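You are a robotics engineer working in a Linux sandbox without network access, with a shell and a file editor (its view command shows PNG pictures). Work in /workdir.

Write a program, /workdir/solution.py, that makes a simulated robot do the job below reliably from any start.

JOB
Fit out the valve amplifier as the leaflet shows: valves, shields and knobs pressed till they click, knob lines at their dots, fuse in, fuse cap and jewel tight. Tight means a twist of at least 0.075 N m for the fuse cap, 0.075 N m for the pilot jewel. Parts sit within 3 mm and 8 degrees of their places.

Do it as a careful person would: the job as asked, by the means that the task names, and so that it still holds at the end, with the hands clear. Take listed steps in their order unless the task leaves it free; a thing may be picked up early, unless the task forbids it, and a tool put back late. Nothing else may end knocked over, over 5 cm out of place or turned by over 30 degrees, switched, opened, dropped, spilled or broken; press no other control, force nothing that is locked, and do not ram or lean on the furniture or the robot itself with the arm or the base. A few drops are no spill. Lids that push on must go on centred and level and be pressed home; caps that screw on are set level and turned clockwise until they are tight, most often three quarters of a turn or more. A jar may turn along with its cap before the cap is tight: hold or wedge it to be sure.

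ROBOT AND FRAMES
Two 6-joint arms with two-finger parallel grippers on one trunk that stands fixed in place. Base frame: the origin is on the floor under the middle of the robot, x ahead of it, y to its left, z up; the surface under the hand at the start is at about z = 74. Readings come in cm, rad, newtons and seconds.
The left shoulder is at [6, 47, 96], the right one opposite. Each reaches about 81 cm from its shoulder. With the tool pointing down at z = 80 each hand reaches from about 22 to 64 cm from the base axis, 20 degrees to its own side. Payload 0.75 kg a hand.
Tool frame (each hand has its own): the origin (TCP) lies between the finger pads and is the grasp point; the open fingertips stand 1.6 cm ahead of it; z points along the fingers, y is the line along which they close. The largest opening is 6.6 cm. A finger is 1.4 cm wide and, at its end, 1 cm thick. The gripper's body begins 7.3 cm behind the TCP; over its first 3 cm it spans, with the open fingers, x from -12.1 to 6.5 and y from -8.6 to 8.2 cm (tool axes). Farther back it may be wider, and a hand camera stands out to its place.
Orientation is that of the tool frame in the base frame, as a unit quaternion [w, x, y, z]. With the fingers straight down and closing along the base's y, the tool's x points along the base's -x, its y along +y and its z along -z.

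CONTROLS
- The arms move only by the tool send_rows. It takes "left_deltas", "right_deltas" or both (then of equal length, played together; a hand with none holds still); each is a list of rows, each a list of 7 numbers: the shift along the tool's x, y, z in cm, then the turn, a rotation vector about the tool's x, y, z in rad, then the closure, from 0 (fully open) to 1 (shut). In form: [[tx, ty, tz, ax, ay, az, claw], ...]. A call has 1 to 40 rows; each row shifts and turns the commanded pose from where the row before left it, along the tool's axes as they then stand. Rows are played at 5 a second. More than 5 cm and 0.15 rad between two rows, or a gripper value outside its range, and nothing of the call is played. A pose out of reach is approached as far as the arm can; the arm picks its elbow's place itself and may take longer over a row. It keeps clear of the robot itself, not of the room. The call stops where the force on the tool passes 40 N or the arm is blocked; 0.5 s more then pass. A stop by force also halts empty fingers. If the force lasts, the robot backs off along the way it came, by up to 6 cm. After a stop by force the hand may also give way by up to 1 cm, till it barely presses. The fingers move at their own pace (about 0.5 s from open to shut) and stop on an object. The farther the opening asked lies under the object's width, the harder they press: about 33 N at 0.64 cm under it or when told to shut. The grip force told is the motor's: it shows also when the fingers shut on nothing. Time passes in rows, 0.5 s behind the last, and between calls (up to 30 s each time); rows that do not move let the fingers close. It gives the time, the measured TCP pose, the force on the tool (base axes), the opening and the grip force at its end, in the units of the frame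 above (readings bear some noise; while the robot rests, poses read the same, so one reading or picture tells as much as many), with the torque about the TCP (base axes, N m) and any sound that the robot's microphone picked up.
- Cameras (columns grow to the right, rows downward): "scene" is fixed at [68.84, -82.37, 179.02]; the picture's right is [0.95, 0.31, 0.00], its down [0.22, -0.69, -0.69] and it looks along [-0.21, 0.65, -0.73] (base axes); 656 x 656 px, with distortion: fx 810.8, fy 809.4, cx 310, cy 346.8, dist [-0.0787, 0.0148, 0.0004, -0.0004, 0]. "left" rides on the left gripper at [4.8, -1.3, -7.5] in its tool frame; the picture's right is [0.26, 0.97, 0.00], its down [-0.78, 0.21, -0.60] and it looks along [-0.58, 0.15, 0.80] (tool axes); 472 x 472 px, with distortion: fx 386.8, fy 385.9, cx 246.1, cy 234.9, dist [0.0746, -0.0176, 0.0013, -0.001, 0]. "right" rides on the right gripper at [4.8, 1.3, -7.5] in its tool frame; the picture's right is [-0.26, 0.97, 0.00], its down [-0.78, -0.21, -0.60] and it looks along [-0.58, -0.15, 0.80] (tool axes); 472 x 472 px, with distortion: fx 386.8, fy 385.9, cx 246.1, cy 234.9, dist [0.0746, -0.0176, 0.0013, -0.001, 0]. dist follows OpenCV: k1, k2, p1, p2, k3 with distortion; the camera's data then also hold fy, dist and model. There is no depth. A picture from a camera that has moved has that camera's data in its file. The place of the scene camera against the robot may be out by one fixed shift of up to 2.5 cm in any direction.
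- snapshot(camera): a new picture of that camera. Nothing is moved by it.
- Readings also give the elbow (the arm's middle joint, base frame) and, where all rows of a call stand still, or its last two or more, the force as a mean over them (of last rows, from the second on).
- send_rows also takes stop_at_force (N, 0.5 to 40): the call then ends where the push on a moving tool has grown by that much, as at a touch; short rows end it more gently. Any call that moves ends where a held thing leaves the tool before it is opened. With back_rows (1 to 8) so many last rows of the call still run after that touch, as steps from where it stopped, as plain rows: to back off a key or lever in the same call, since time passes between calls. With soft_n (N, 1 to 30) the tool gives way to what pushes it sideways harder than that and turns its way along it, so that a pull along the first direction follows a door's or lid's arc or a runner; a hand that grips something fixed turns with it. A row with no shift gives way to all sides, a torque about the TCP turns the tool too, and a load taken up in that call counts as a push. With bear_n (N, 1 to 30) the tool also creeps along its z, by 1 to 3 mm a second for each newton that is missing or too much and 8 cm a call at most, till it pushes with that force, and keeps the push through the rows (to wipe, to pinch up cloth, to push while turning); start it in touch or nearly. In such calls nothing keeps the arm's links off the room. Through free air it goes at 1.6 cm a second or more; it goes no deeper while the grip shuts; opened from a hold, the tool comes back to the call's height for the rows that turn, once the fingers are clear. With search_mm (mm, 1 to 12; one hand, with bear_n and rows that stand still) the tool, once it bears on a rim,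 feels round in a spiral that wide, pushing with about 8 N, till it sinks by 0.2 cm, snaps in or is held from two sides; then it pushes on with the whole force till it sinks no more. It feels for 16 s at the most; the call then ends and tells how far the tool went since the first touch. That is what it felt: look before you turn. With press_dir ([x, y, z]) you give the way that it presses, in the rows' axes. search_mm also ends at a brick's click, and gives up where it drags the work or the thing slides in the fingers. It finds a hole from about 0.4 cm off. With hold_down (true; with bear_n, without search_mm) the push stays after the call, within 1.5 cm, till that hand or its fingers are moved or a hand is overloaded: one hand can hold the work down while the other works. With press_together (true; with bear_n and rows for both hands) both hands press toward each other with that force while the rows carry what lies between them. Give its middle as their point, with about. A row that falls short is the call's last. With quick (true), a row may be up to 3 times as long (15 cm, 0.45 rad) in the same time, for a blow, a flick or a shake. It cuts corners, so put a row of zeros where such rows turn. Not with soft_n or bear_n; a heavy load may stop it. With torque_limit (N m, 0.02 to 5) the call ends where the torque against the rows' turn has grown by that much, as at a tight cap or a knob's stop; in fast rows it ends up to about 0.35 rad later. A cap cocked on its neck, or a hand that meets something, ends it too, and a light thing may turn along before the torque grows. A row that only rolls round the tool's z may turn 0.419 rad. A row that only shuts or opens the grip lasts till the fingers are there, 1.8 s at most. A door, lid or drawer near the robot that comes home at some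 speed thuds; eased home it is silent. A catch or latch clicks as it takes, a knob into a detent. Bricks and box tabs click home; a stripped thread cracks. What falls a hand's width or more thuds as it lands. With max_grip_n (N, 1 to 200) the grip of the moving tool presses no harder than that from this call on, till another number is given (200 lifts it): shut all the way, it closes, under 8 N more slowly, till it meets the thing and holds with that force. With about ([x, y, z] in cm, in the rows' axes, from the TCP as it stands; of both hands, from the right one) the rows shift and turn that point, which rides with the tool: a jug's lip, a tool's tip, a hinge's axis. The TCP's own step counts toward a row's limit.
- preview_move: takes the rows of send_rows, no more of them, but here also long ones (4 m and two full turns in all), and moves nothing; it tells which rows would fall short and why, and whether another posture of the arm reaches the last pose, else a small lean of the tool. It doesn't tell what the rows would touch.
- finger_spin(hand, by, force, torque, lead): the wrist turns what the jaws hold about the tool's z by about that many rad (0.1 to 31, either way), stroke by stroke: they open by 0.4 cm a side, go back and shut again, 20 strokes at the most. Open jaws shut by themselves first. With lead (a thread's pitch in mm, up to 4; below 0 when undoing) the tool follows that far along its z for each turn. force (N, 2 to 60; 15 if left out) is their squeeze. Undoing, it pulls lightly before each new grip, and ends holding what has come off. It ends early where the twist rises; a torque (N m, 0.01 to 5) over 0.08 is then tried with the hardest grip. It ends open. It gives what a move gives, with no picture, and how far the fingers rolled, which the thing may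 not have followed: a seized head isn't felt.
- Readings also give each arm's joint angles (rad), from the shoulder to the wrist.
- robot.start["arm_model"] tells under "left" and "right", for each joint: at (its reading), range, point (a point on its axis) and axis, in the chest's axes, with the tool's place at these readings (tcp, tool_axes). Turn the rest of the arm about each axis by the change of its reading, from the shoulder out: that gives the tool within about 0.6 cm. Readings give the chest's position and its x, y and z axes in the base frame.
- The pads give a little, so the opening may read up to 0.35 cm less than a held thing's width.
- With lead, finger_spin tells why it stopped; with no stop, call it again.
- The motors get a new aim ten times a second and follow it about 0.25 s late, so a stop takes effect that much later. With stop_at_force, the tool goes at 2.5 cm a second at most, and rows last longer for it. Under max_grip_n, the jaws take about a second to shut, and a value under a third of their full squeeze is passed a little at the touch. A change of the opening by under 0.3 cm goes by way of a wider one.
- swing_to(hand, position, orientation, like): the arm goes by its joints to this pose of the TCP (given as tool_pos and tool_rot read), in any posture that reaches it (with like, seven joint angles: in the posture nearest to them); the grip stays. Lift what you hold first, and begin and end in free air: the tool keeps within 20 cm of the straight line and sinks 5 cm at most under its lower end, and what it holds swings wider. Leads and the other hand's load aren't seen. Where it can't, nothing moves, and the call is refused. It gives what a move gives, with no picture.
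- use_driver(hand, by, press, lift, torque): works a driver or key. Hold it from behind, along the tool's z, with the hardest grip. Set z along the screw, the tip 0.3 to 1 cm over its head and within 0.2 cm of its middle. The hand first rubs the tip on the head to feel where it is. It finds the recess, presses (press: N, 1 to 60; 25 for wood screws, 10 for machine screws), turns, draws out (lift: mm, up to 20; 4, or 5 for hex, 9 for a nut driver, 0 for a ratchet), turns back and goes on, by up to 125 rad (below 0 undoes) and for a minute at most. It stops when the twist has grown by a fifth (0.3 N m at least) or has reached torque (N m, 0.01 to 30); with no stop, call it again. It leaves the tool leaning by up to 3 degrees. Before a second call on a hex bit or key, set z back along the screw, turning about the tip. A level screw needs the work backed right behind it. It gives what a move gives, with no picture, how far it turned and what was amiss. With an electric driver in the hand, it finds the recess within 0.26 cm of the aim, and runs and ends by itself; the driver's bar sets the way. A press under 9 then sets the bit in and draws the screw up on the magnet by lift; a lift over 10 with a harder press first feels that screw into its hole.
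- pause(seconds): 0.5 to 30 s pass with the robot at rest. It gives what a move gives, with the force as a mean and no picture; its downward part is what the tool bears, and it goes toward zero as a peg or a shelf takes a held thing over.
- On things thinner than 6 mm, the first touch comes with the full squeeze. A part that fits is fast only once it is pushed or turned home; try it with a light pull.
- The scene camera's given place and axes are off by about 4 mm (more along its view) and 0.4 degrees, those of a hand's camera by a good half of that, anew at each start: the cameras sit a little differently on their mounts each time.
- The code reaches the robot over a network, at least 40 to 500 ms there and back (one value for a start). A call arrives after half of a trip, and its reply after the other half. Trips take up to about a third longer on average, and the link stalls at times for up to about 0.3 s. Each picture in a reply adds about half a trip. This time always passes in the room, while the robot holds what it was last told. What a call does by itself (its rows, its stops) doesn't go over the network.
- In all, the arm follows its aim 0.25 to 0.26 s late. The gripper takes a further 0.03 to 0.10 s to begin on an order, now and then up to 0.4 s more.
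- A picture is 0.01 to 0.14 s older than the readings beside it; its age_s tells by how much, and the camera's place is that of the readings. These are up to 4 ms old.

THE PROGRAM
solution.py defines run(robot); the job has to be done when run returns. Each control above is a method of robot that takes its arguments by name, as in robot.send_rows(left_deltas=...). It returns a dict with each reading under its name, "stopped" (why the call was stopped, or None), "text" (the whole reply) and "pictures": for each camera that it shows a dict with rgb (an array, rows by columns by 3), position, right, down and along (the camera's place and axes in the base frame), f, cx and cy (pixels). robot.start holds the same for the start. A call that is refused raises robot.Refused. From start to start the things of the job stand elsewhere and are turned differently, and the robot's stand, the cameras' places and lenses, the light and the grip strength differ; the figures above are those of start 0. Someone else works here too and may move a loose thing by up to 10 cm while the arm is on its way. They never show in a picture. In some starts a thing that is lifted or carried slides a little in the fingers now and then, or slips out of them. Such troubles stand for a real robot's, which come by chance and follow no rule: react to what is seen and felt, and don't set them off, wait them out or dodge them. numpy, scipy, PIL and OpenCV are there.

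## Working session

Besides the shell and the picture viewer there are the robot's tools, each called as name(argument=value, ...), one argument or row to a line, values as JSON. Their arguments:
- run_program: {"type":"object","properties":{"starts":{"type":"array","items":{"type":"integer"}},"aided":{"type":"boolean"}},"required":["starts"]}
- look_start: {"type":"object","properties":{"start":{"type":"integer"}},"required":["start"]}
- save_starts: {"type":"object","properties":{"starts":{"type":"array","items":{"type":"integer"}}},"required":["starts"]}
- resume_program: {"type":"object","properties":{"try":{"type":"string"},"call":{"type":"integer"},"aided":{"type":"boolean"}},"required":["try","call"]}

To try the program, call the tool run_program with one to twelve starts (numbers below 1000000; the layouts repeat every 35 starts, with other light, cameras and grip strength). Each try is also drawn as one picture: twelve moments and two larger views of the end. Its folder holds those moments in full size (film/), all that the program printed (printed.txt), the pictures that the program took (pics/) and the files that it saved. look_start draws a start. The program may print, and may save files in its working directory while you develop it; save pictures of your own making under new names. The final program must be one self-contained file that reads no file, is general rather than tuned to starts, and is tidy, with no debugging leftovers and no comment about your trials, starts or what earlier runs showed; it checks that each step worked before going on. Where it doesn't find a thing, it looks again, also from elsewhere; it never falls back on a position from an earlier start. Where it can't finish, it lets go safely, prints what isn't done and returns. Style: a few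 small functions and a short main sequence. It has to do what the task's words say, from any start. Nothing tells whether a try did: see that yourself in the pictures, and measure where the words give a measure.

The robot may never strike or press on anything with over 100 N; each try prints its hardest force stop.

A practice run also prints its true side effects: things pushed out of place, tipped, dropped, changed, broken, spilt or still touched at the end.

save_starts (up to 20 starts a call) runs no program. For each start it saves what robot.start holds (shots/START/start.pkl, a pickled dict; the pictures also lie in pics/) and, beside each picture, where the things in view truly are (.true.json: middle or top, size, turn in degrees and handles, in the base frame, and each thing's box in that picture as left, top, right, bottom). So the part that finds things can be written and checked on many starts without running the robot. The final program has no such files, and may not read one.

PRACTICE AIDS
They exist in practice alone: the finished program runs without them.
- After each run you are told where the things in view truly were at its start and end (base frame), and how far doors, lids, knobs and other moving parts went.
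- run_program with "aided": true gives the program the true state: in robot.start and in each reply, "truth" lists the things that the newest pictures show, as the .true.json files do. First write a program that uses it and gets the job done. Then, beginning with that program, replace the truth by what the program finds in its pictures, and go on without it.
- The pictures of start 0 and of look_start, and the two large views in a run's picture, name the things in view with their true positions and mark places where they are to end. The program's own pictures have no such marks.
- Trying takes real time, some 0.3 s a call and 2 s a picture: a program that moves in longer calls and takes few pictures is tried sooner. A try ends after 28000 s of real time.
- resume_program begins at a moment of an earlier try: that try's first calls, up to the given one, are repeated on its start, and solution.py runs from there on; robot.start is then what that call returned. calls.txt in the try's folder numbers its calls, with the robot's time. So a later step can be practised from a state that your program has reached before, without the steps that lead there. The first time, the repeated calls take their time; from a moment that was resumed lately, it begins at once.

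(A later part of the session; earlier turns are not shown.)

View /workdir/v/z.png

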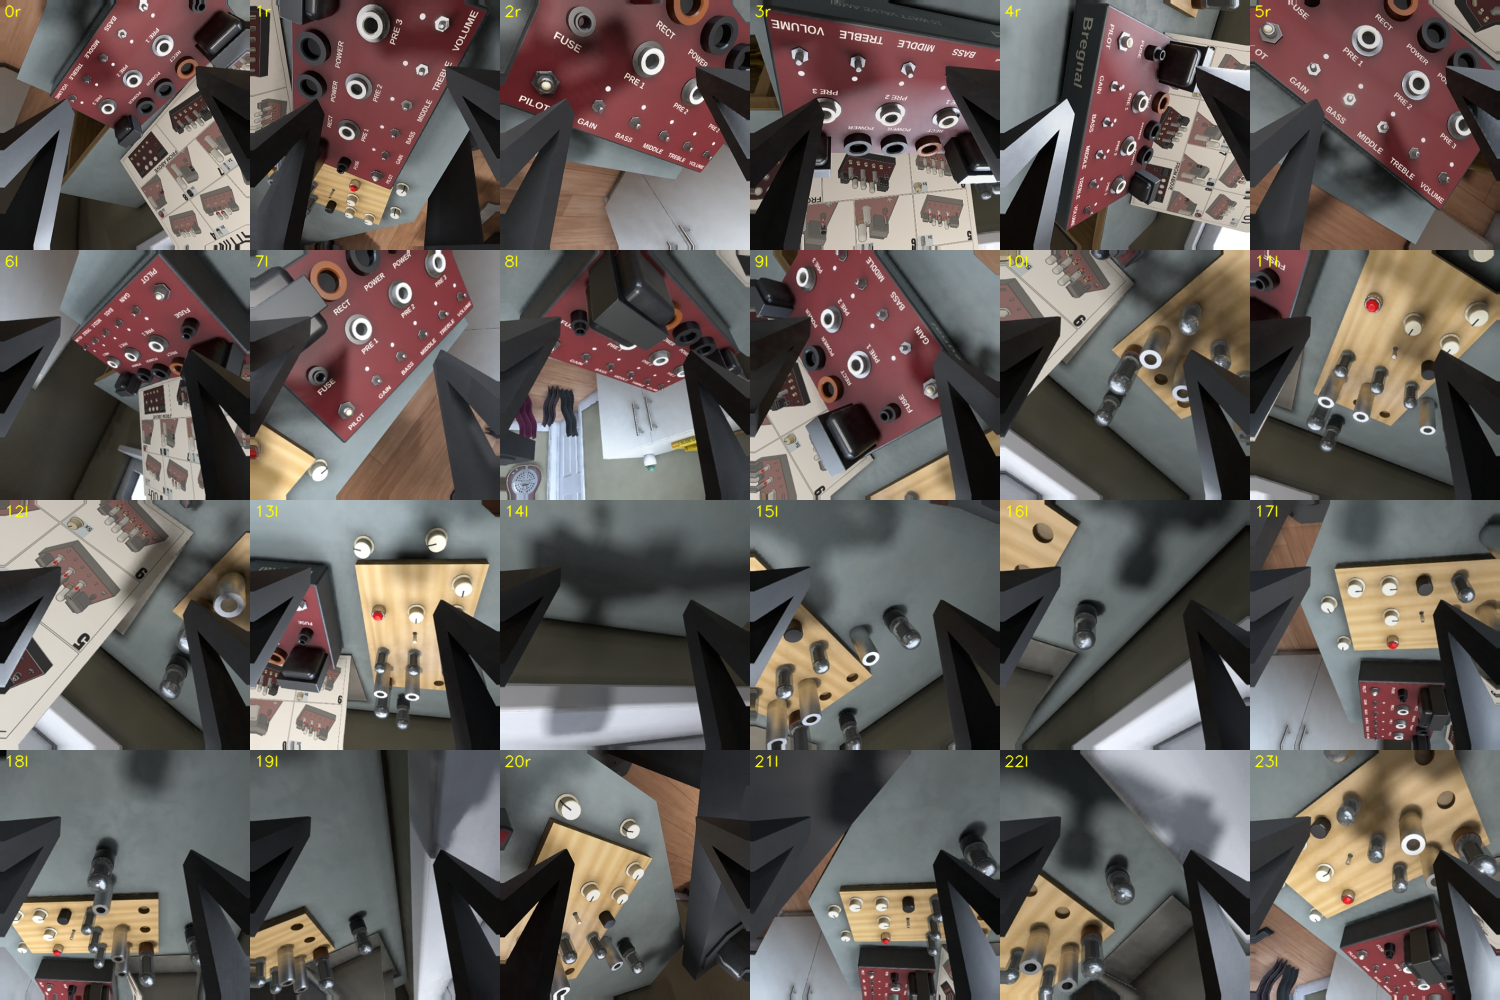

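```bash
cd /workdir && ls && wc -l src/*.py && cat mk.sh && cat src/a_geom.py src/b_rig.py
```

```text
D0.pkl
an1.py
an2.py
an3.py
an4.py
cam.py
e10.py
e11.py
e12.py
e13.py
e14.py
e15.py
e16.py
e2.py
e3.py
e4.py
e5.py
e6.py
e7.py
e8.py
e9.py
kin.py
lay.py
ld.py
lg.py
lg.sh
mk.sh
mk1.py
mk2.py
mo.sh
mock.py
model0.pkl
mont.py
ob.pkl
pics
pv.py
runs
shots
show.py
solution.py
src
src_old
start0
t1.py
t10.py
t11.py
t12.py
t13.py
t14.py
t15.py
t16.py
t17.py
t18.py
t19.py
t2.py
t20.py
t21.py
t22.py
t23.py
t24.py
t25.py
t26.py
t27.py
t28.py
t3.py
t30.py
t4.py
t5.py
t6.py
t7.py
t8.py
t9.py
truth.py
v
x_dev.py
x_dev_old.py
  131 src/a_geom.py
  220 src/b_rig.py
  104 src/c_arm.py
   77 src/d_shape.py
   96 src/e_world.py
  106 src/f_move.py
   59 src/g_see.py
  182 src/h_find.py
   98 src/i_plan.py
  107 src/j_hand.py
  134 src/k_seat.py
   58 src/m_main.py
 1372 total
cat src/[a-y]_*.py x_dev.py $1 > solution.py
"""Fit out the valve amplifier. Lengths are in cm, angles in rad, poses are 4 x 4 matrices."""
from collections import Counter, namedtuple
from copy import copy
from functools import cached_property

import cv2
import numpy as np
from scipy.ndimage import gaussian_filter1d, map_coordinates, maximum_filter, maximum_filter1d
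from scipy.sparse.csgraph import dijkstra
from scipy.spatial.transform import Rotation

DEG = np.pi / 180
UP = np.array([0.0, 0.0, 1.0])


# ---------------------------------------------------------------- geometry

def shift(x=0.0, y=0.0, z=0.0):
    T = np.tile(np.eye(4), np.broadcast(x, y, z).shape + (1, 1))
    T[..., 0, 3], T[..., 1, 3], T[..., 2, 3] = x, y, z
    return T


def turn(axis, angle):
    i, j = {'x': (1, 2), 'y': (2, 0), 'z': (0, 1)}[axis]
    T = np.tile(np.eye(4), np.shape(angle) + (1, 1))
    T[..., i, i] = T[..., j, j] = np.cos(angle)
    T[..., j, i], T[..., i, j] = np.sin(angle), -np.sin(angle)
    return T


def step(v):
    """The pose that shifts by v[:3] and turns by the rotation vector v[3:]."""
    T = shift(*v[:3])
    T[:3, :3] = cv2.Rodrigues(np.array(v[3:], float))[0]
    return T


def gap(A, B):
    """The step, in A's axes, that leads from A to B."""
    D = inv(A) @ B
    return np.r_[D[:3, 3], Rotation.from_matrix(D[:3, :3]).as_rotvec()]


def place(T, points):
    return np.asarray(points, float) @ np.swapaxes(T[..., :3, :3], -1, -2) + T[..., None, :3, 3]


def grid(*axes):
    return np.stack(np.meshgrid(*axes, indexing='ij'), -1).reshape(-1, len(axes))


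def unit(v):
    return v / norm(v)


def wrap(angle):
    return (angle + np.pi) % (2 * np.pi) - np.pi


inv, norm = np.linalg.inv, np.linalg.norm


# ---------------------------------------------------------------- kinematics

SIDE = {'left': -1, 'right': 1}
UPPER_ARM, FOREARM, HAND, ELBOW_SET = 30.587, 30.0, 19.975, 0.196
JOINT_MIN = np.array([-3.05, -1.815, 0.035, -3.05, -1.83, -3.05])
JOINT_MAX = np.array([3.05, 1.222, 3.107, 3.05, 2.2, 3.05])


def shoulder(hand):
    return np.array([6.0, -47.0 * SIDE[hand], 96.0])


def forward(hand, q):
    s, q = SIDE[hand], np.moveaxis(q, -1, 0)
    return (shift(*shoulder(hand)) @ turn('z', s * q[0]) @ turn('y', q[1] + ELBOW_SET) @ shift(z=UPPER_ARM)
            @ turn('y', q[2] - ELBOW_SET) @ shift(z=FOREARM) @ turn('z', s * q[3]) @ turn('y', q[4])
            @ turn('z', s * q[5]) @ shift(z=HAND))


def inverse(hand, T):
    """Joint angles for tool poses; an arm that falls short comes out stretched straight."""
    s, wrist = SIDE[hand], T[..., :3, 3] - HAND * T[..., :3, 2] - shoulder(hand)
    far, waist = norm(wrist, axis=-1), np.arctan2(wrist[..., 1], wrist[..., 0])
    bend = np.arccos(np.clip((far ** 2 - UPPER_ARM ** 2 - FOREARM ** 2) / (2 * UPPER_ARM * FOREARM), -1, 1))
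    lean = np.arccos(wrist[..., 2] / far) - np.arctan2(FOREARM * np.sin(bend), UPPER_ARM + FOREARM * np.cos(bend))
    M = turn('y', -lean - bend) @ turn('z', -waist) @ T
    return np.stack([s * waist, lean - ELBOW_SET, bend + ELBOW_SET, s * np.arctan2(M[..., 1, 2], M[..., 0, 2]),
                     np.arccos(np.clip(M[..., 2, 2], -1, 1)), s * np.arctan2(M[..., 2, 1], -M[..., 2, 0])], -1)


def read_pose(reply, hand):
    T = shift(*reply[hand + '_tool_pos'])
    T[:3, :3] = Rotation.from_quat(np.roll(reply[hand + '_tool_rot'], -1)).as_matrix()
    return T


def camera_pose(picture):
    T = shift(*picture['position'])
    T[:3, :3] = Rotation.from_matrix(np.c_[picture['right'], picture['down'], picture['along']]).as_matrix()
    return T


# ---------------------------------------------------------------- the gripper's body

PAD = shift(0.37, 0, 1.0)
FINGER = np.array([[-7.5, -2.5, 3.0, 0.6, 2.7], [-5.0, -2.4, 2.9, 0.6, 2.7], [-3.0, -1.7, 2.3, 0.35, 2.4],
                   [0.0, -0.8, 1.4, 0.0, 0.9], [1.68, -0.1, 0.93, 0.0, 0.15]])  # z, x from, x to, y from, y to
BLOCKS = [([-2.5, -7.7, -10.3], [2.8, 7.7, -7.3]), ([3.4, -2.6, -9.2], [6.5, 2.6, -6.4]),
          ([-12.1, -2.6, -14.0], [-4.0, 2.6, -9.5]), ([-3.3, -3.3, -23.0], [3.3, 3.3, -11.0])]
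BODY = np.concatenate([grid(*(np.linspace(a, b, 2 + int((b - a) / 2.2)) for a, b in zip(*block))) for block in BLOCKS])


def finger_section(z):
    return [np.interp(z, FINGER[:, 0], FINGER[:, i]) for i in range(1, 5)]


def hand_points(opening):
    """Points that outline the gripper, and the room that each of them needs."""
    z, across, out, side = grid([1.68, 1.0, 0.2, -0.8, -2, -3.2, -4.5, -6], [0, 0.5, 1], [0, 1], [-1, 1]).T
    x0, x1, y0, y1 = finger_section(z)
    points = np.r_[np.c_[x0 + across * (x1 - x0), side * (opening / 2 + y0 + out * (y1 - y0)), z], BODY]
    return points, np.interp(points[:, 2], [-8, -3, 1.68], [0.9, 0.35, 0.1])


def in_fingers(points, opening, margin):
    x, y, z = np.moveaxis(points, -1, 0)
    (x0, x1, y0, y1), y = finger_section(z), abs(y) - opening / 2
    return (z < 1.68 + margin) & (x > x0 - margin) & (x < x1 + margin) & (y > y0 - margin / 3) & (y < y1 + margin)


# ---------------------------------------------------------------- cameras and calibration

TABLE, PLATE = 74.0, 79.7
LABELS = [('PILOT', -11.21, -7.89, 2.36), ('GAIN', -6.21, -7.89, 1.98), ('BASS', -1.69, -7.89, 2.21),
          ('MIDDLE', 2.81, -7.89, 3.18), ('TREBLE', 7.29, -7.89, 3.36), ('VOLUME', 11.77, -7.89, 3.46),
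          ('FUSE', -11.0, -2.19, 2.11), ('PRE 1', -4.21, -2.09, 2.38), ('PRE 2', 2.84, -2.09, 2.33),
          ('PRE 3', 9.86, -2.09, 2.33), ('RECT', -4.2, 3.13, 2.19), ('POWER', 0.78, 3.13, 3.01),
          ('POWER', 5.58, 3.13, 3.01)] + [('.', -6.2 + 4.5 * i, -3.95, 0.54) for i in range(5)]


class View:
    """A picture, freed of its lens distortion, together with the best known pose of its camera."""
    WAYS = 12

    def __init__(self, picture, pose):
        self.pose, self.size = pose, len(picture['rgb'])
        self.lens = np.array([[picture['f'], 0, picture['cx']], [0, picture['fy'], picture['cy']], [0, 0, 1]])
        u, v = cv2.initUndistortRectifyMap(self.lens, np.array(picture['dist'], float), None, self.lens,
                                           (self.size, self.size), cv2.CV_32FC1)
        self.rgb = cv2.remap(picture['rgb'], u, v, cv2.INTER_CUBIC, borderMode=cv2.BORDER_REPLICATE)
        self.valid = np.pad(((np.minimum(u, v) > 2) & (np.maximum(u, v) < self.size - 3))[1:-1, 1:-1], 1)

    def moved(self, pose):
        twin = copy(self)
        twin.pose = pose
        return twin

    def pixels(self, points, pose=None):
        pose = self.pose if pose is None else pose
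        h = (points - pose[:3, 3]) @ pose[:3, :3] @ self.lens.T
        return h[..., :2] / np.maximum(h[..., 2:], 0.1)

    def sample(self, image, points, *layer):
        u, v = np.moveaxis(np.clip(self.pixels(points), 0, self.size - 1).astype(int), -1, 0)
        return image[(*layer, v, u)]

    def flat(self, image, frame, half_x, half_y, scale):
        """The image as it lies on the xy plane of a frame, with scale pixels to the cm."""
        nx, ny = round(half_x * scale), round(half_y * scale)
        warp = self.lens @ (inv(self.pose) @ frame)[:3, [0, 1, 3]] @ [[1, 0, -nx], [0, 1, -ny], [0, 0, scale]]
        return cv2.warpPerspective(image, warp, (2 * nx + 1, 2 * ny + 1), flags=cv2.WARP_INVERSE_MAP | 1)

    def shows(self, points):
        """Which points lie in the picture and are not behind the camera's own fingers."""
        local, eye = place(self.eye @ inv(self.pose), points), self.eye[:3, 3]
        far = norm(local - eye, axis=1)[:, None]
        probes = eye + (local - eye) / far * np.minimum(np.linspace(2, 12, 26)[:, None, None], far - 0.1)
        return self.sample(self.valid, points) & ~in_fingers(probes, self.opening, 0.0).any(0)

    @cached_property
    def free(self):
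        """The pixels that show the room rather than the fingers."""
        cover = np.zeros((self.size, self.size), np.uint8)
        for side in (-1, 1):
            corners = [(x, side * (self.opening / 2 + y), z) for z, *xy in FINGER[1:] for x in xy[:2] for y in xy[2:]]
            cv2.fillConvexPoly(cover, cv2.convexHull(np.int32(self.pixels(np.array(corners), self.eye))), 1)
        return self.valid & (maximum_filter(cover, 11) == 0)

    @cached_property
    def edges(self):
        """For each direction, how far a pixel stands out as a sharp edge (0 to 255)."""
        image, (x, y) = np.sqrt(self.rgb.astype(np.float32) + 20), np.meshgrid(*[np.arange(-5, 6)] * 2)
        maps = []
        for angle in np.arange(self.WAYS) * np.pi / self.WAYS:
            across, along = x * np.cos(angle) + y * np.sin(angle), y * np.cos(angle) - x * np.sin(angle)
            kernel = across * np.exp(-across ** 2 / 1.5 - along ** 2 / 10)
            slope = cv2.filter2D(image, -1, kernel / (kernel * across).sum())
            slope = np.sqrt(cv2.transform(slope * slope, np.ones((1, 3))))
            maps.append(np.clip(slope / (cv2.GaussianBlur(slope, (0, 0), 3.0) + 0.04) - 0.9, 0, 1.7) * 150)
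        return np.array(maps, np.uint8)

    @cached_property
    def coarse(self):
        """The edges, widened, and less what any direction would find there."""
        wide = maximum_filter(self.edges, (1, 5, 5))
        return np.int8((wide - 0.8 * wide.mean(0)) / 2) * self.free

    @cached_property
    def busy(self):
        return maximum_filter(cv2.blur(self.edges.max(0), (5, 5)), 25) > 60

    def across(self, points, ways):
        """Pixels of edge points, the edges' normals in the picture and the numbers of their directions."""
        uv = self.pixels(points)
        normal = (self.pixels(points + 0.02 * ways) - uv)[:, ::-1] * [1, -1]
        normal /= norm(normal, axis=1)[:, None] + 1e-12
        return uv, normal, np.rint(np.arctan2(normal[:, 1], normal[:, 0]) / np.pi * self.WAYS).astype(int) % self.WAYS


def lettering(text, width, scale):
    """A label of the chassis as a flat picture."""
    ink = np.zeros((120, 600), np.uint8)
    if text == '.':
        cv2.circle(ink, (60, 60), 50, 255, -1)
    cv2.putText(ink, text, (20, 80), cv2.FONT_HERSHEY_SIMPLEX, 2.0, 255, 8)
    x, y, w, h = cv2.boundingRect(ink)
    ink = cv2.resize(ink[y:y + h, x:x + w][::-1], (round(width * 100), 54 if text == '.' else 60))
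    ink = cv2.GaussianBlur(np.pad(ink, 60).astype(np.float32), (0, 0), 50 / scale + 2)
    size = [2 * round(half * scale) + 1 for half in (width / 2 + 0.2, 0.5)]
    warp = np.c_[np.eye(2) * 100 / scale, (np.array(ink.shape[::-1]) - 1) / 2 - (np.array(size) - 1) * 50 / scale]
    return cv2.warpAffine(ink, warp, size, flags=cv2.WARP_INVERSE_MAP | cv2.INTER_LINEAR)


def best_match(image, pattern):
    """Score and offset from the middle, in pixels, of the best match of a pattern."""
    grain = np.random.default_rng(0).normal(0, 0.004, image.shape).astype(np.float32)
    score = np.pad(cv2.matchTemplate(image + grain, pattern, cv2.TM_CCOEFF_NORMED), 1, constant_values=-1)
    j, i = np.unravel_index(score.argmax(), score.shape)
    fine = [(a - c) / (2 * (a - 2 * b + c) - 1e-9) for a, b, c in (score[j, i - 1:i + 2], score[j - 1:j + 2, i])]
    return score[j, i], np.array([i, j]) + fine - (np.array(score.shape[::-1]) - 1) / 2


def find_board(view, image, pattern, height, scale, around):
    """Score and pose (x, y, yaw) of a flat pattern anywhere within 36 cm of a point."""
    found = []
    for yaw in np.arange(-180, 180, 3) * DEG:
        frame = shift(*around[:2], height) @ turn('z', yaw)
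        score, offset = best_match(view.flat(image, frame, 36, 36, scale), pattern)
        found.append((score, np.r_[place(frame, [np.r_[offset / scale, 0]])[0, :2], yaw]))
    return max(found, key=lambda f: f[0])


def redness(rgb):
    red, green, _ = cv2.split(np.float32(rgb))
    return np.clip((red - green) / (red + green + 12), 0.05, 0.3) - 0.1


def plate_pattern(scale):
    x, y = np.meshgrid(np.arange(-15.5, 15.51, 1 / scale), np.arange(-10.5, 10.51, 1 / scale))
    red = ((abs(x) < 14) & (abs(y) < 9) & ~((y > 2.5) & (abs(x) > 7.8))).astype(np.float32)
    for _, lx, ly, width in LABELS:
        red[(abs(x - lx) < width / 2) & (abs(y - ly) < 0.35)] = 0.2
    for sx, sy in [(0.8, 5.8), (5.6, 5.8), (-4.2, 0.2), (2.8, 0.2), (9.8, 0.2), (-11, -0.4)]:
        red[np.hypot(x - sx, y - sy) < 1.7] = 0
    return cv2.GaussianBlur(red, (0, 0), 1)


def find_labels(view, chassis, reach):
    """Places on the chassis and pixels of the labels seen within reach of where they are expected."""
    red, green, _ = cv2.split(np.float32(view.rgb))
    white, scale, found = np.minimum((green + 6) / (red + 12), 1), 10 if reach > 0.6 else 25, []
    for text, x, y, width in LABELS:
        frame = chassis @ shift(x, y)
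        ends = view.pixels(place(frame, [[-width / 2, 0, 0], [width / 2, 0, 0]]))
        if ends.min() < 10 or ends.max() > view.size - 11 or (text == '.' and reach > 0.6):
            continue
        patch = view.flat(white, frame, width / 2 + 0.2 + reach, 0.5 + reach, scale)
        score, offset = best_match(patch, lettering(text, width, scale))
        if score > (0.85 if text == '.' else 0.62) and abs(offset).max() < reach * scale - 1:
            found.append([x, y, 0, *view.pixels(place(frame, [np.r_[offset / scale, 0]]))[0], score])
    return np.array(found).reshape(-1, 6)


def solve(residual, x, spread, rounds=6):
    """Robust Gauss-Newton fit about a prior x with covariance spread: result, covariance, residuals."""
    prior, stiff, x = x, inv(spread), x.copy()
    for k in range(rounds):
        r = residual(x)
        J = np.array([residual(x + d) - r for d in np.eye(len(x)) * 1e-4]).T / 1e-4
        weight = 1 / (1 + (r / max(2.0, 2 * np.median(abs(r)))) ** 2)
        H = J.T * weight @ J + stiff
        x -= np.linalg.solve(H, J.T @ (weight * r) + stiff @ (x - prior))
    return x, inv(H), residual(x)


class Rig:
    """Kalman estimate of each arm's joint offsets and camera mount, and of the chassis pose."""
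    ARM = np.r_[0.02, 0.03, 0.03, 0.04, 0.06, 0.04, [0.2] * 3, [0.006] * 3]
    CREEP = np.r_[0.01, 0.01, 0.0005]
    SHOT = np.r_[[0.03] * 3, [0.0015] * 3]

    def __init__(self, start):
        self.mount = {h: inv(read_pose(start, h)) @ camera_pose(start['pictures'][h]) for h in SIDE}
        self.x, self.spread = np.zeros(27), np.diag(np.r_[self.ARM, self.ARM, 3, 3, 0.2] ** 2)

    def offsets(self, hand, x=None):
        return (self.x if x is None else x)[12 * (hand == 'right'):][:12]

    def chassis(self, x=None):
        x = self.x if x is None else x
        return shift(*x[24:26], PLATE) @ turn('z', x[26])

    def tool(self, hand, q, x=None):
        return forward(hand, q + self.offsets(hand, x)[:6])

    def eye(self, hand, x=None):
        """The camera's pose in the tool frame."""
        return self.mount[hand] @ step(self.offsets(hand, x)[6:])

    def view(self, hand, picture, opening):
        q = inverse(hand, camera_pose(picture) @ inv(self.mount[hand]))
        view = View(picture, self.tool(hand, q) @ self.eye(hand))
        view.hand, view.q, view.eye, view.opening, view.labels = hand, q, self.eye(hand), opening, 0
        return view

    def learn(self, view, reaches=(0.4,)):
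        """Refine the estimate and the view's pose by the labels in it; tells how many were found."""
        n, guess = len(self.x), self.chassis()
        spread = np.diag(np.r_[np.zeros(24), self.CREEP, self.SHOT] ** 2)
        spread[:n, :n] += self.spread

        def camera(x):
            return self.tool(view.hand, view.q, x) @ self.eye(view.hand, x) @ step(x[n:])

        seen = view
        for reach in reaches:
            found = find_labels(seen, guess, reach)
            if len(found) < (4 if reach > 0.6 else 2):
                return 0
            x, after, misses = solve(lambda x: (view.pixels(place(self.chassis(x), found[:, :3]), camera(x))
                                                - found[:, 3:5]).ravel() / 0.3, np.r_[self.x, np.zeros(6)], spread)
            seen, guess = view.moved(camera(x)), self.chassis(x)
        good = int((norm(misses.reshape(-1, 2), axis=1) < 4).sum())
        view.shot=x[n:]/self.SHOT  #DBG
        if good < max(2, 0.6 * len(found)):
            return 0
        self.x, self.spread, view.pose, view.labels = x[:n], after[:n, :n], seen.pose, good
        return good
```

```bash
cd /workdir && cat src/c_arm.py src/d_shape.py src/e_world.py
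```

```text
# ---------------------------------------------------------------- arms

class Arm:
    """One arm, steered by its joints, with the lag that friction causes in each of them made up for."""
    LAG = np.array([[-4, -32, -12, -7, -11, -6], [4, 8, 8, 7, 3, 6]]) / 1000  # falling and rising joint angle
    LAG_PLAY = np.array([5, 22, 14, 6, 9, 5]) / 1000
    STIFFNESS = np.array([43, 265, 227, 10, 37, 10.4])  # N m a rad

    def __init__(self, robot, rig, hand):
        self.robot, self.rig, self.hand = robot, rig, hand
        self.claw, self.lag, self.heard, self.part, self.hold = 0.0, self.LAG.copy(), '', None, None
        self.note(robot.start)
        self.aim = self.q

    def note(self, reply):
        self.reply, self.q = reply, inverse(self.hand, read_pose(reply, self.hand))
        self.opening = reply[self.hand + '_opening']
        self.heard += str(reply.get('heard', ''))

    @property
    def pose(self):
        return self.rig.tool(self.hand, self.q)

    @property
    def holding(self):
        return self.part is not None and -0.4 < self.opening - self.part.shape.thickness < 0.3

    @property
    def clicked(self):
        """Whether a part was heard to snap in, and not to pop out again since."""
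        return self.heard.rfind('snap') > self.heard.rfind('pop')

    def joints(self, pose):
        return inverse(self.hand, pose) - self.rig.offsets(self.hand)[:6]

    def send(self, aims, rest=1, **options):
        """Play joint aims, one a row; False if the robot stopped short."""
        poses = forward(self.hand, np.array([self.aim] + list(aims)))
        rows = [[*map(float, gap(a, b)), self.claw] for a, b in zip(poses, poses[1:])]
        rows += [[0.0] * 6 + [self.claw]] * rest
        for i in range(0, len(rows), 40):
            self.note(self.robot.send_rows(**{self.hand + '_deltas': rows[i:i + 40]}, **options))
            if self.reply['stopped']:
                self.aim = self.q
                return False
        self.aim = aims[-1] if len(aims) else self.aim
        return True

    def rows(self, start, goal, pace):
        poses = forward(self.hand, np.linspace(start, goal, 5))
        size = np.array([gap(a, b) for a, b in zip(poses, poses[1:])]) * 4
        count = 1 + int(max(norm(size[:, :3], axis=1).max() / pace, norm(size[:, 3:], axis=1).max() / 0.13))
        return list(np.linspace(start, goal, count + 1)[1:])

    def follow(self, path, pace=3.0, learn=True, **options):
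        """Go through joint postures at pace cm a row; the slack of a joint that reverses is taken up first."""
        aims, at, aim = [], self.q, self.aim
        for q in path:
            moving, way = abs(q - at) > 6e-4, (q > at).astype(int)
            lag = np.where(moving, self.lag[way, range(6)], aim - at)
            if abs(at + lag - aim).max() > 0.012:
                aims += self.rows(aim, aim + 0.85 * (at + lag - aim), 3.0)
            aims += self.rows(aims[-1] if aims else aim, q + lag, pace)
            at, aim = q, q + lag
        before, done = self.q, self.send(aims, **options)
        if done and learn:
            for j in np.flatnonzero(moving & ((self.q - before) * (2 * way - 1) > 0.002)):
                usual, play = self.LAG[way[j], j], self.LAG_PLAY[j]
                self.lag[way[j], j] += 0.6 * (np.clip(self.aim[j] - self.q[j], usual - play, usual + play)
                                              - self.lag[way[j], j])
        return done

    def line(self, pose, pace=1.2, **options):
        """Move the tool straight to a pose."""
        start, way = self.pose, gap(self.pose, pose)
        count = 1 + int(norm(way[:3]) / 1.5 + norm(way[3:]) / 0.15)
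        return self.follow([self.joints(start @ step(way * (i + 1) / count)) for i in range(count)], pace, **options)

    def settle(self, pose, tolerance=0.1, tries=4, **options):
        for _ in range(tries):
            if not self.line(pose, **options):
                return False
            if norm(gap(self.pose @ PAD, pose @ PAD)[:3]) < tolerance:
                break
        return True

    def grip(self, width=0.0, **options):
        self.claw = float(np.clip(1 - width / 6.6, 0, 1))
        self.send([], 2, **options)

    def push(self, q, force):
        """What to add to a joint aim so that the fingertips push down with a force."""
        heights = (forward(self.hand, q + np.r_[np.zeros((1, 6)), np.eye(6) * 1e-5]) @ PAD)[:, 2, 3]
        return (heights[0] - heights[1:]) / 1e-3 * force / self.STIFFNESS

    def look(self, reaches=(0.4,)):
        picture = self.robot.snapshot(camera=self.hand)['pictures'][self.hand]
        view = self.rig.view(self.hand, picture, self.opening)
        if reaches:
            self.rig.learn(view, reaches)
        note_picture(self, picture, view)  #DBG
        return view


# ---------------------------------------------------------------- round shapes and their edges in a picture

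def dome(radius, start, top):
    return [(radius * np.cos(a), start + (top - start) * np.sin(a)) for a in np.arange(0, 90, 18) * DEG] + [(0, top)]


class Shape:
    """A body of revolution: (radius, height) corners from foot to top, rings that mark it, a core seen through it."""

    def __init__(self, profile, rings=(), core=(0, 0, 0)):
        self.profile = corner = np.array(profile, float)
        self.radius, self.height = corner.max(0)
        along = np.diff(corner, axis=0)
        length = norm(along, axis=1)
        along /= length[:, None]
        normal, spacing = along[:, ::-1] * [1, -1], min(0.4, 0.12 + self.height / 20, self.radius / 2)
        self.sides = np.array([[*(corner[i] + along[i] * length[i] * (k + 0.5) / n), *normal[i]]
                               for i in range(len(along)) if normal[i, 0] > 0.2
                               for n in [max(1, round(length[i] / spacing))] for k in range(n)]
                              + [[core[0], h, 1, 0] for h in np.arange(*core[1:], spacing)])
        rims = [(*corner[i + 1], *normal[i], *normal[i + 1]) for i in range(len(along) - 1)]
        rims += [(*ring, *ring[2:]) for ring in rings]
        self.rims = np.array([[*rim, 2 * np.pi * (k + 0.5) / n, i >= len(along) - 1] for i, rim in enumerate(rims)
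                              for n in [round(2 * np.pi * rim[0] / spacing) + 3] for k in range(n)])
        self.levels = np.linspace(0, self.height, 80)
        self.girth = np.array([max(np.interp(h, b[:, 1], b[:, 0]) for b in (corner[i:i + 2] for i in range(len(along)))
                                   if b[0, 1] <= h <= b[1, 1]) for h in self.levels])
        self.thickness = 2 * self.radius_at(self.height / 2)

    def radius_at(self, height):
        return np.interp(height, self.levels, self.girth, -1, -1)

    def edges(self, pose, eye):
        """Points and directions of the edges that the shape at this pose shows to an eye."""
        ex, ey, up = place(inv(pose), [eye])[0]
        out = max(np.hypot(ex, ey), 1e-6)
        r, h, nr, nh = self.sides.T
        cos = (r - nh * (up - h) / nr) / out
        r, h, nr, nh, cos = (np.tile(v[abs(cos) < 0.95], 2) for v in (r, h, nr, nh, cos))
        sin = np.sqrt(1 - cos ** 2) * np.repeat([1, -1], len(cos) // 2)
        points, ways = np.c_[r * cos, r * sin, h], np.c_[-nh * cos, -nh * sin, nr]
        r, h, ar, ah, br, bh, angle, mark = self.rims.T
        cos, sin = np.cos(angle), np.sin(angle)
        below, above = (a * (out * cos - r) + b * (up - h) > 0 for a, b in ((ar, ah), (br, bh)))
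        sharp, convex = (ar * br + ah * bh < 0.8) | (mark > 0), ar * bh - ah * br > 0
        seen = (below & above & sharp) | ((below != above) & convex)
        points = np.r_[points, np.c_[r * cos, r * sin, h][seen]]
        ways = np.r_[ways, np.c_[-sin, cos, 0 * r][seen]]
        rays = [out, 0, up] - points
        probes = points + rays / norm(rays, axis=1)[:, None] * np.geomspace(0.15, 6, 10)[:, None, None]
        seen = (np.hypot(probes[..., 0], probes[..., 1]) > self.radius_at(probes[..., 2]) - 0.04).all(0)
        seen |= np.hypot(*points.T[:2]) < self.radius_at(points[:, 2]) - 0.2 - 9 * (ways[:, 2] < 1)
        frame = pose @ turn('z', np.arctan2(ey, ex))
        return place(frame, points[seen]), ways[seen] @ frame[:3, :3].T


def big_valve(top):
    return Shape([(0, 0), (0.9, 0), (0.97, 0.3), (0.97, 1.1), (1.6, 1.1), (1.6, 3.1), (1.48, 3.15),
                  *dome(1.48, top - 1.3, top)], core=(0.93, 4.2, top - 2.3))


SHAPES = {
    'rectifier': big_valve(9.3),
    'power': big_valve(7.9),
    'preamp': Shape([(0, 0), (0.62, 0), (0.62, 0.7), (1.05, 0.7), *dome(1.05, 4.6, 5.5)], core=(0.67, 1.9, 3.6)),
    'shield': Shape([(0, 0), (1.3, 0), (1.3, 6.2), (0, 6.2)], [(0.7, 6.2, 0, 1)]),
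    'fuse': Shape([(0, 0), (0.3, 0), (0.3, 3.2), (0, 3.2)], [(0.3, 0.6, 1, 0), (0.3, 2.6, 1, 0)]),
    'cap': Shape([(0, 0), (1.05, 0), (1.05, 2.2), (0, 2.2)], [(0.62, 0, 0, -1)]),
    'jewel': Shape([(0, 0), (1.04, 0), (1.04, 1.38), (0.76, 1.38), (0.76, 1.62), (0.39, 2.12), (0, 2.12)]),
    'knob': Shape([(0, 0), (1.3, 0), (1.3, 0.3), (1.0, 0.3), (1.0, 1.7), (0, 1.7)], [(0.3, 0, 0, -1)]),
}


RACK_TOP, RACK_HALF = 75.6, (8.5, 14.4)
LEAFLET_FACE, LEAFLET_HALF = turn('x', 61 * DEG) @ shift(21, 15.2), (21, 15.2)


# ---------------------------------------------------------------- what stands where

# Seats on the chassis in the leaflet's order, with the height of the rim and that of the seated part's foot.
Seat = namedtuple('Seat', 'kind x y rim foot')
SEATS = [Seat(*seat) for seat in (
         [('rectifier', -4.2, 5.8, 1.22, 0.0), ('power', 0.8, 5.8, 1.22, 0.0), ('power', 5.6, 5.8, 1.22, 0.0)]
         + [('preamp', x, 0.2, 0.97, 0.2) for x in (-4.2, 2.8, 9.8)]
         + [('shield', x, 0.2, 0.97, 0.12) for x in (-4.2, 2.8, 9.8)]
         + [('fuse', -11.0, -0.4, 2.15, 0.3), ('cap', -11.0, -0.4, 2.15, 1.35), ('jewel', -11.2, -5.8, 1.05, 0.3)]
         + [('knob', -6.2 + 4.5 * i, -5.8, 1.1, 0.1) for i in range(5)])]
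# Holes in the rack: kind, the x of each, their y and their depth.
RACK_HOLES = [(kind, (-5.65, 0, 5.65), y, depth) for kind, y, depth in
              [('rectifier', 12, 1.1), ('power', 12, 1.1), ('preamp', 2.4, 0.7)]] + [('fuse', (0,), -2.4, 1.2)]
SOCKET_RADIUS = {'rectifier': 1.6, 'power': 1.6, 'preamp': 1.15, 'fuse': 0.65, 'jewel': 0.7, 'knob': 0.3}


class Part:
    def __init__(self, kind, pose):
        self.kind, self.shape, self.pose, self.seated = kind, SHAPES[kind], pose, False

    @property
    def middle(self):
        return (self.pose @ shift(z=self.shape.height / 2))[:3, 3]

    @property
    def lying(self):
        return abs(self.pose[2, 2]) < 0.5


def box(frame, low, high, rounded=False):
    return inv(frame @ shift(*np.add(low, high) / 2)), np.subtract(high, low) / 2, rounded


def cylinder(frame, radius, height):
    return box(frame, [-radius, -radius, 0], [radius, radius, height], True)


def clearance(solids, points, reach=3.0):
    """Distance of points from the nearest solid, negative inside, and at most reach."""
    flat = np.float32(points).reshape(-1, 3)
    least = np.full(len(flat), reach, np.float32)
    if len(flat):
        low, high, flat = flat.min(0), flat.max(0), np.ascontiguousarray(flat.T)
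        for into, half, rounded in solids:
            if (abs(into[:3] @ [*(low + high) / 2, 1]) < abs(into[:3, :3]) @ (high - low) / 2 + half + reach).all():
                x, y, z = np.float32(into[:3, :3]) @ flat + np.float32(into[:3, 3:])
                a, b, c = np.float32(half)
                side = np.sqrt(x * x + y * y) - a if rounded else np.maximum(abs(x) - a, abs(y) - b)
                least = np.minimum(least, np.maximum(side, abs(z) - c))
    return least.reshape(np.shape(points)[:-1])


class World:
    """The robot's arms and all that has been seen on the bench."""

    def __init__(self, robot):
        self.rig = Rig(robot.start)
        self.arms = {hand: Arm(robot, self.rig, hand) for hand in SIDE}
        self.robot, self.parts, self.rack, self.leaflet, self.lost_at = robot, [], None, None, None
        self.rig.x[24:] = 60, -15, -45 * DEG

    def seat(self, seat):
        return self.rig.chassis() @ shift(seat.x, seat.y, seat.foot)

    def loose(self, kind):
        return [part for part in self.parts if part.kind == kind and not part.seated]

    def furniture(self):
        """The chassis, the leaflet and the wall; what is not yet found gets generous room."""
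        chassis = self.rig.chassis()
        solids = [box(shift(), [-30, -70, 80], [19, 70, 87]), box(chassis, [-14, -9, -6], [14, 9, 0]),
                  box(chassis, [-13.3, 2.3, 0], [-7.3, 9, 5.8]), box(chassis, [8.3, 3.3, 0], [13.5, 8.7, 4.6])]
        if self.leaflet is None:
            solids.append(box(chassis @ shift(0, 11, -6) @ turn('x', 61 * DEG), [-22, 0, -20], [40, 33, 0]))
        else:
            solids.append(box(self.leaflet @ LEAFLET_FACE, [-21, -15.2, -4], [21, 15.2, 0]))
        rack = chassis @ shift(-26, -3, -4.1) if self.rack is None else self.rack
        return solids + [box(rack, [-70, 27.3, 10], [70, 40, 15.5]), box(rack, [-70, 32.5, -2], [70, 60, 90])]

    def solids(self, skip=None):
        solids = self.furniture()
        if self.rack is not None:
            solids.append(box(self.rack, [-RACK_HALF[0], -RACK_HALF[1], -2], [*RACK_HALF, 0]))
        solids += [cylinder(self.rig.chassis() @ shift(x, y), SOCKET_RADIUS[kind], rim)
                   for kind, x, y, rim, _ in SEATS if kind in SOCKET_RADIUS]
        return solids + [cylinder(p.pose, p.shape.radius, p.shape.height) for p in self.parts if p is not skip and p.pose is not None]

    def slack(self, poses, opening, skip=None, floor=TABLE, load=None, extra=()):
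        """The room to spare about the hand, and about the points of its load, at each of these tool poses."""
        points, need = hand_points(opening)
        if load is not None:
            points, need = np.r_[points, load], np.r_[need, np.zeros(len(load))]
        points = place(poses, points)
        return (np.minimum(clearance(self.solids(skip) + list(extra), points), points[..., 2] - floor) - need).min(-1)
```

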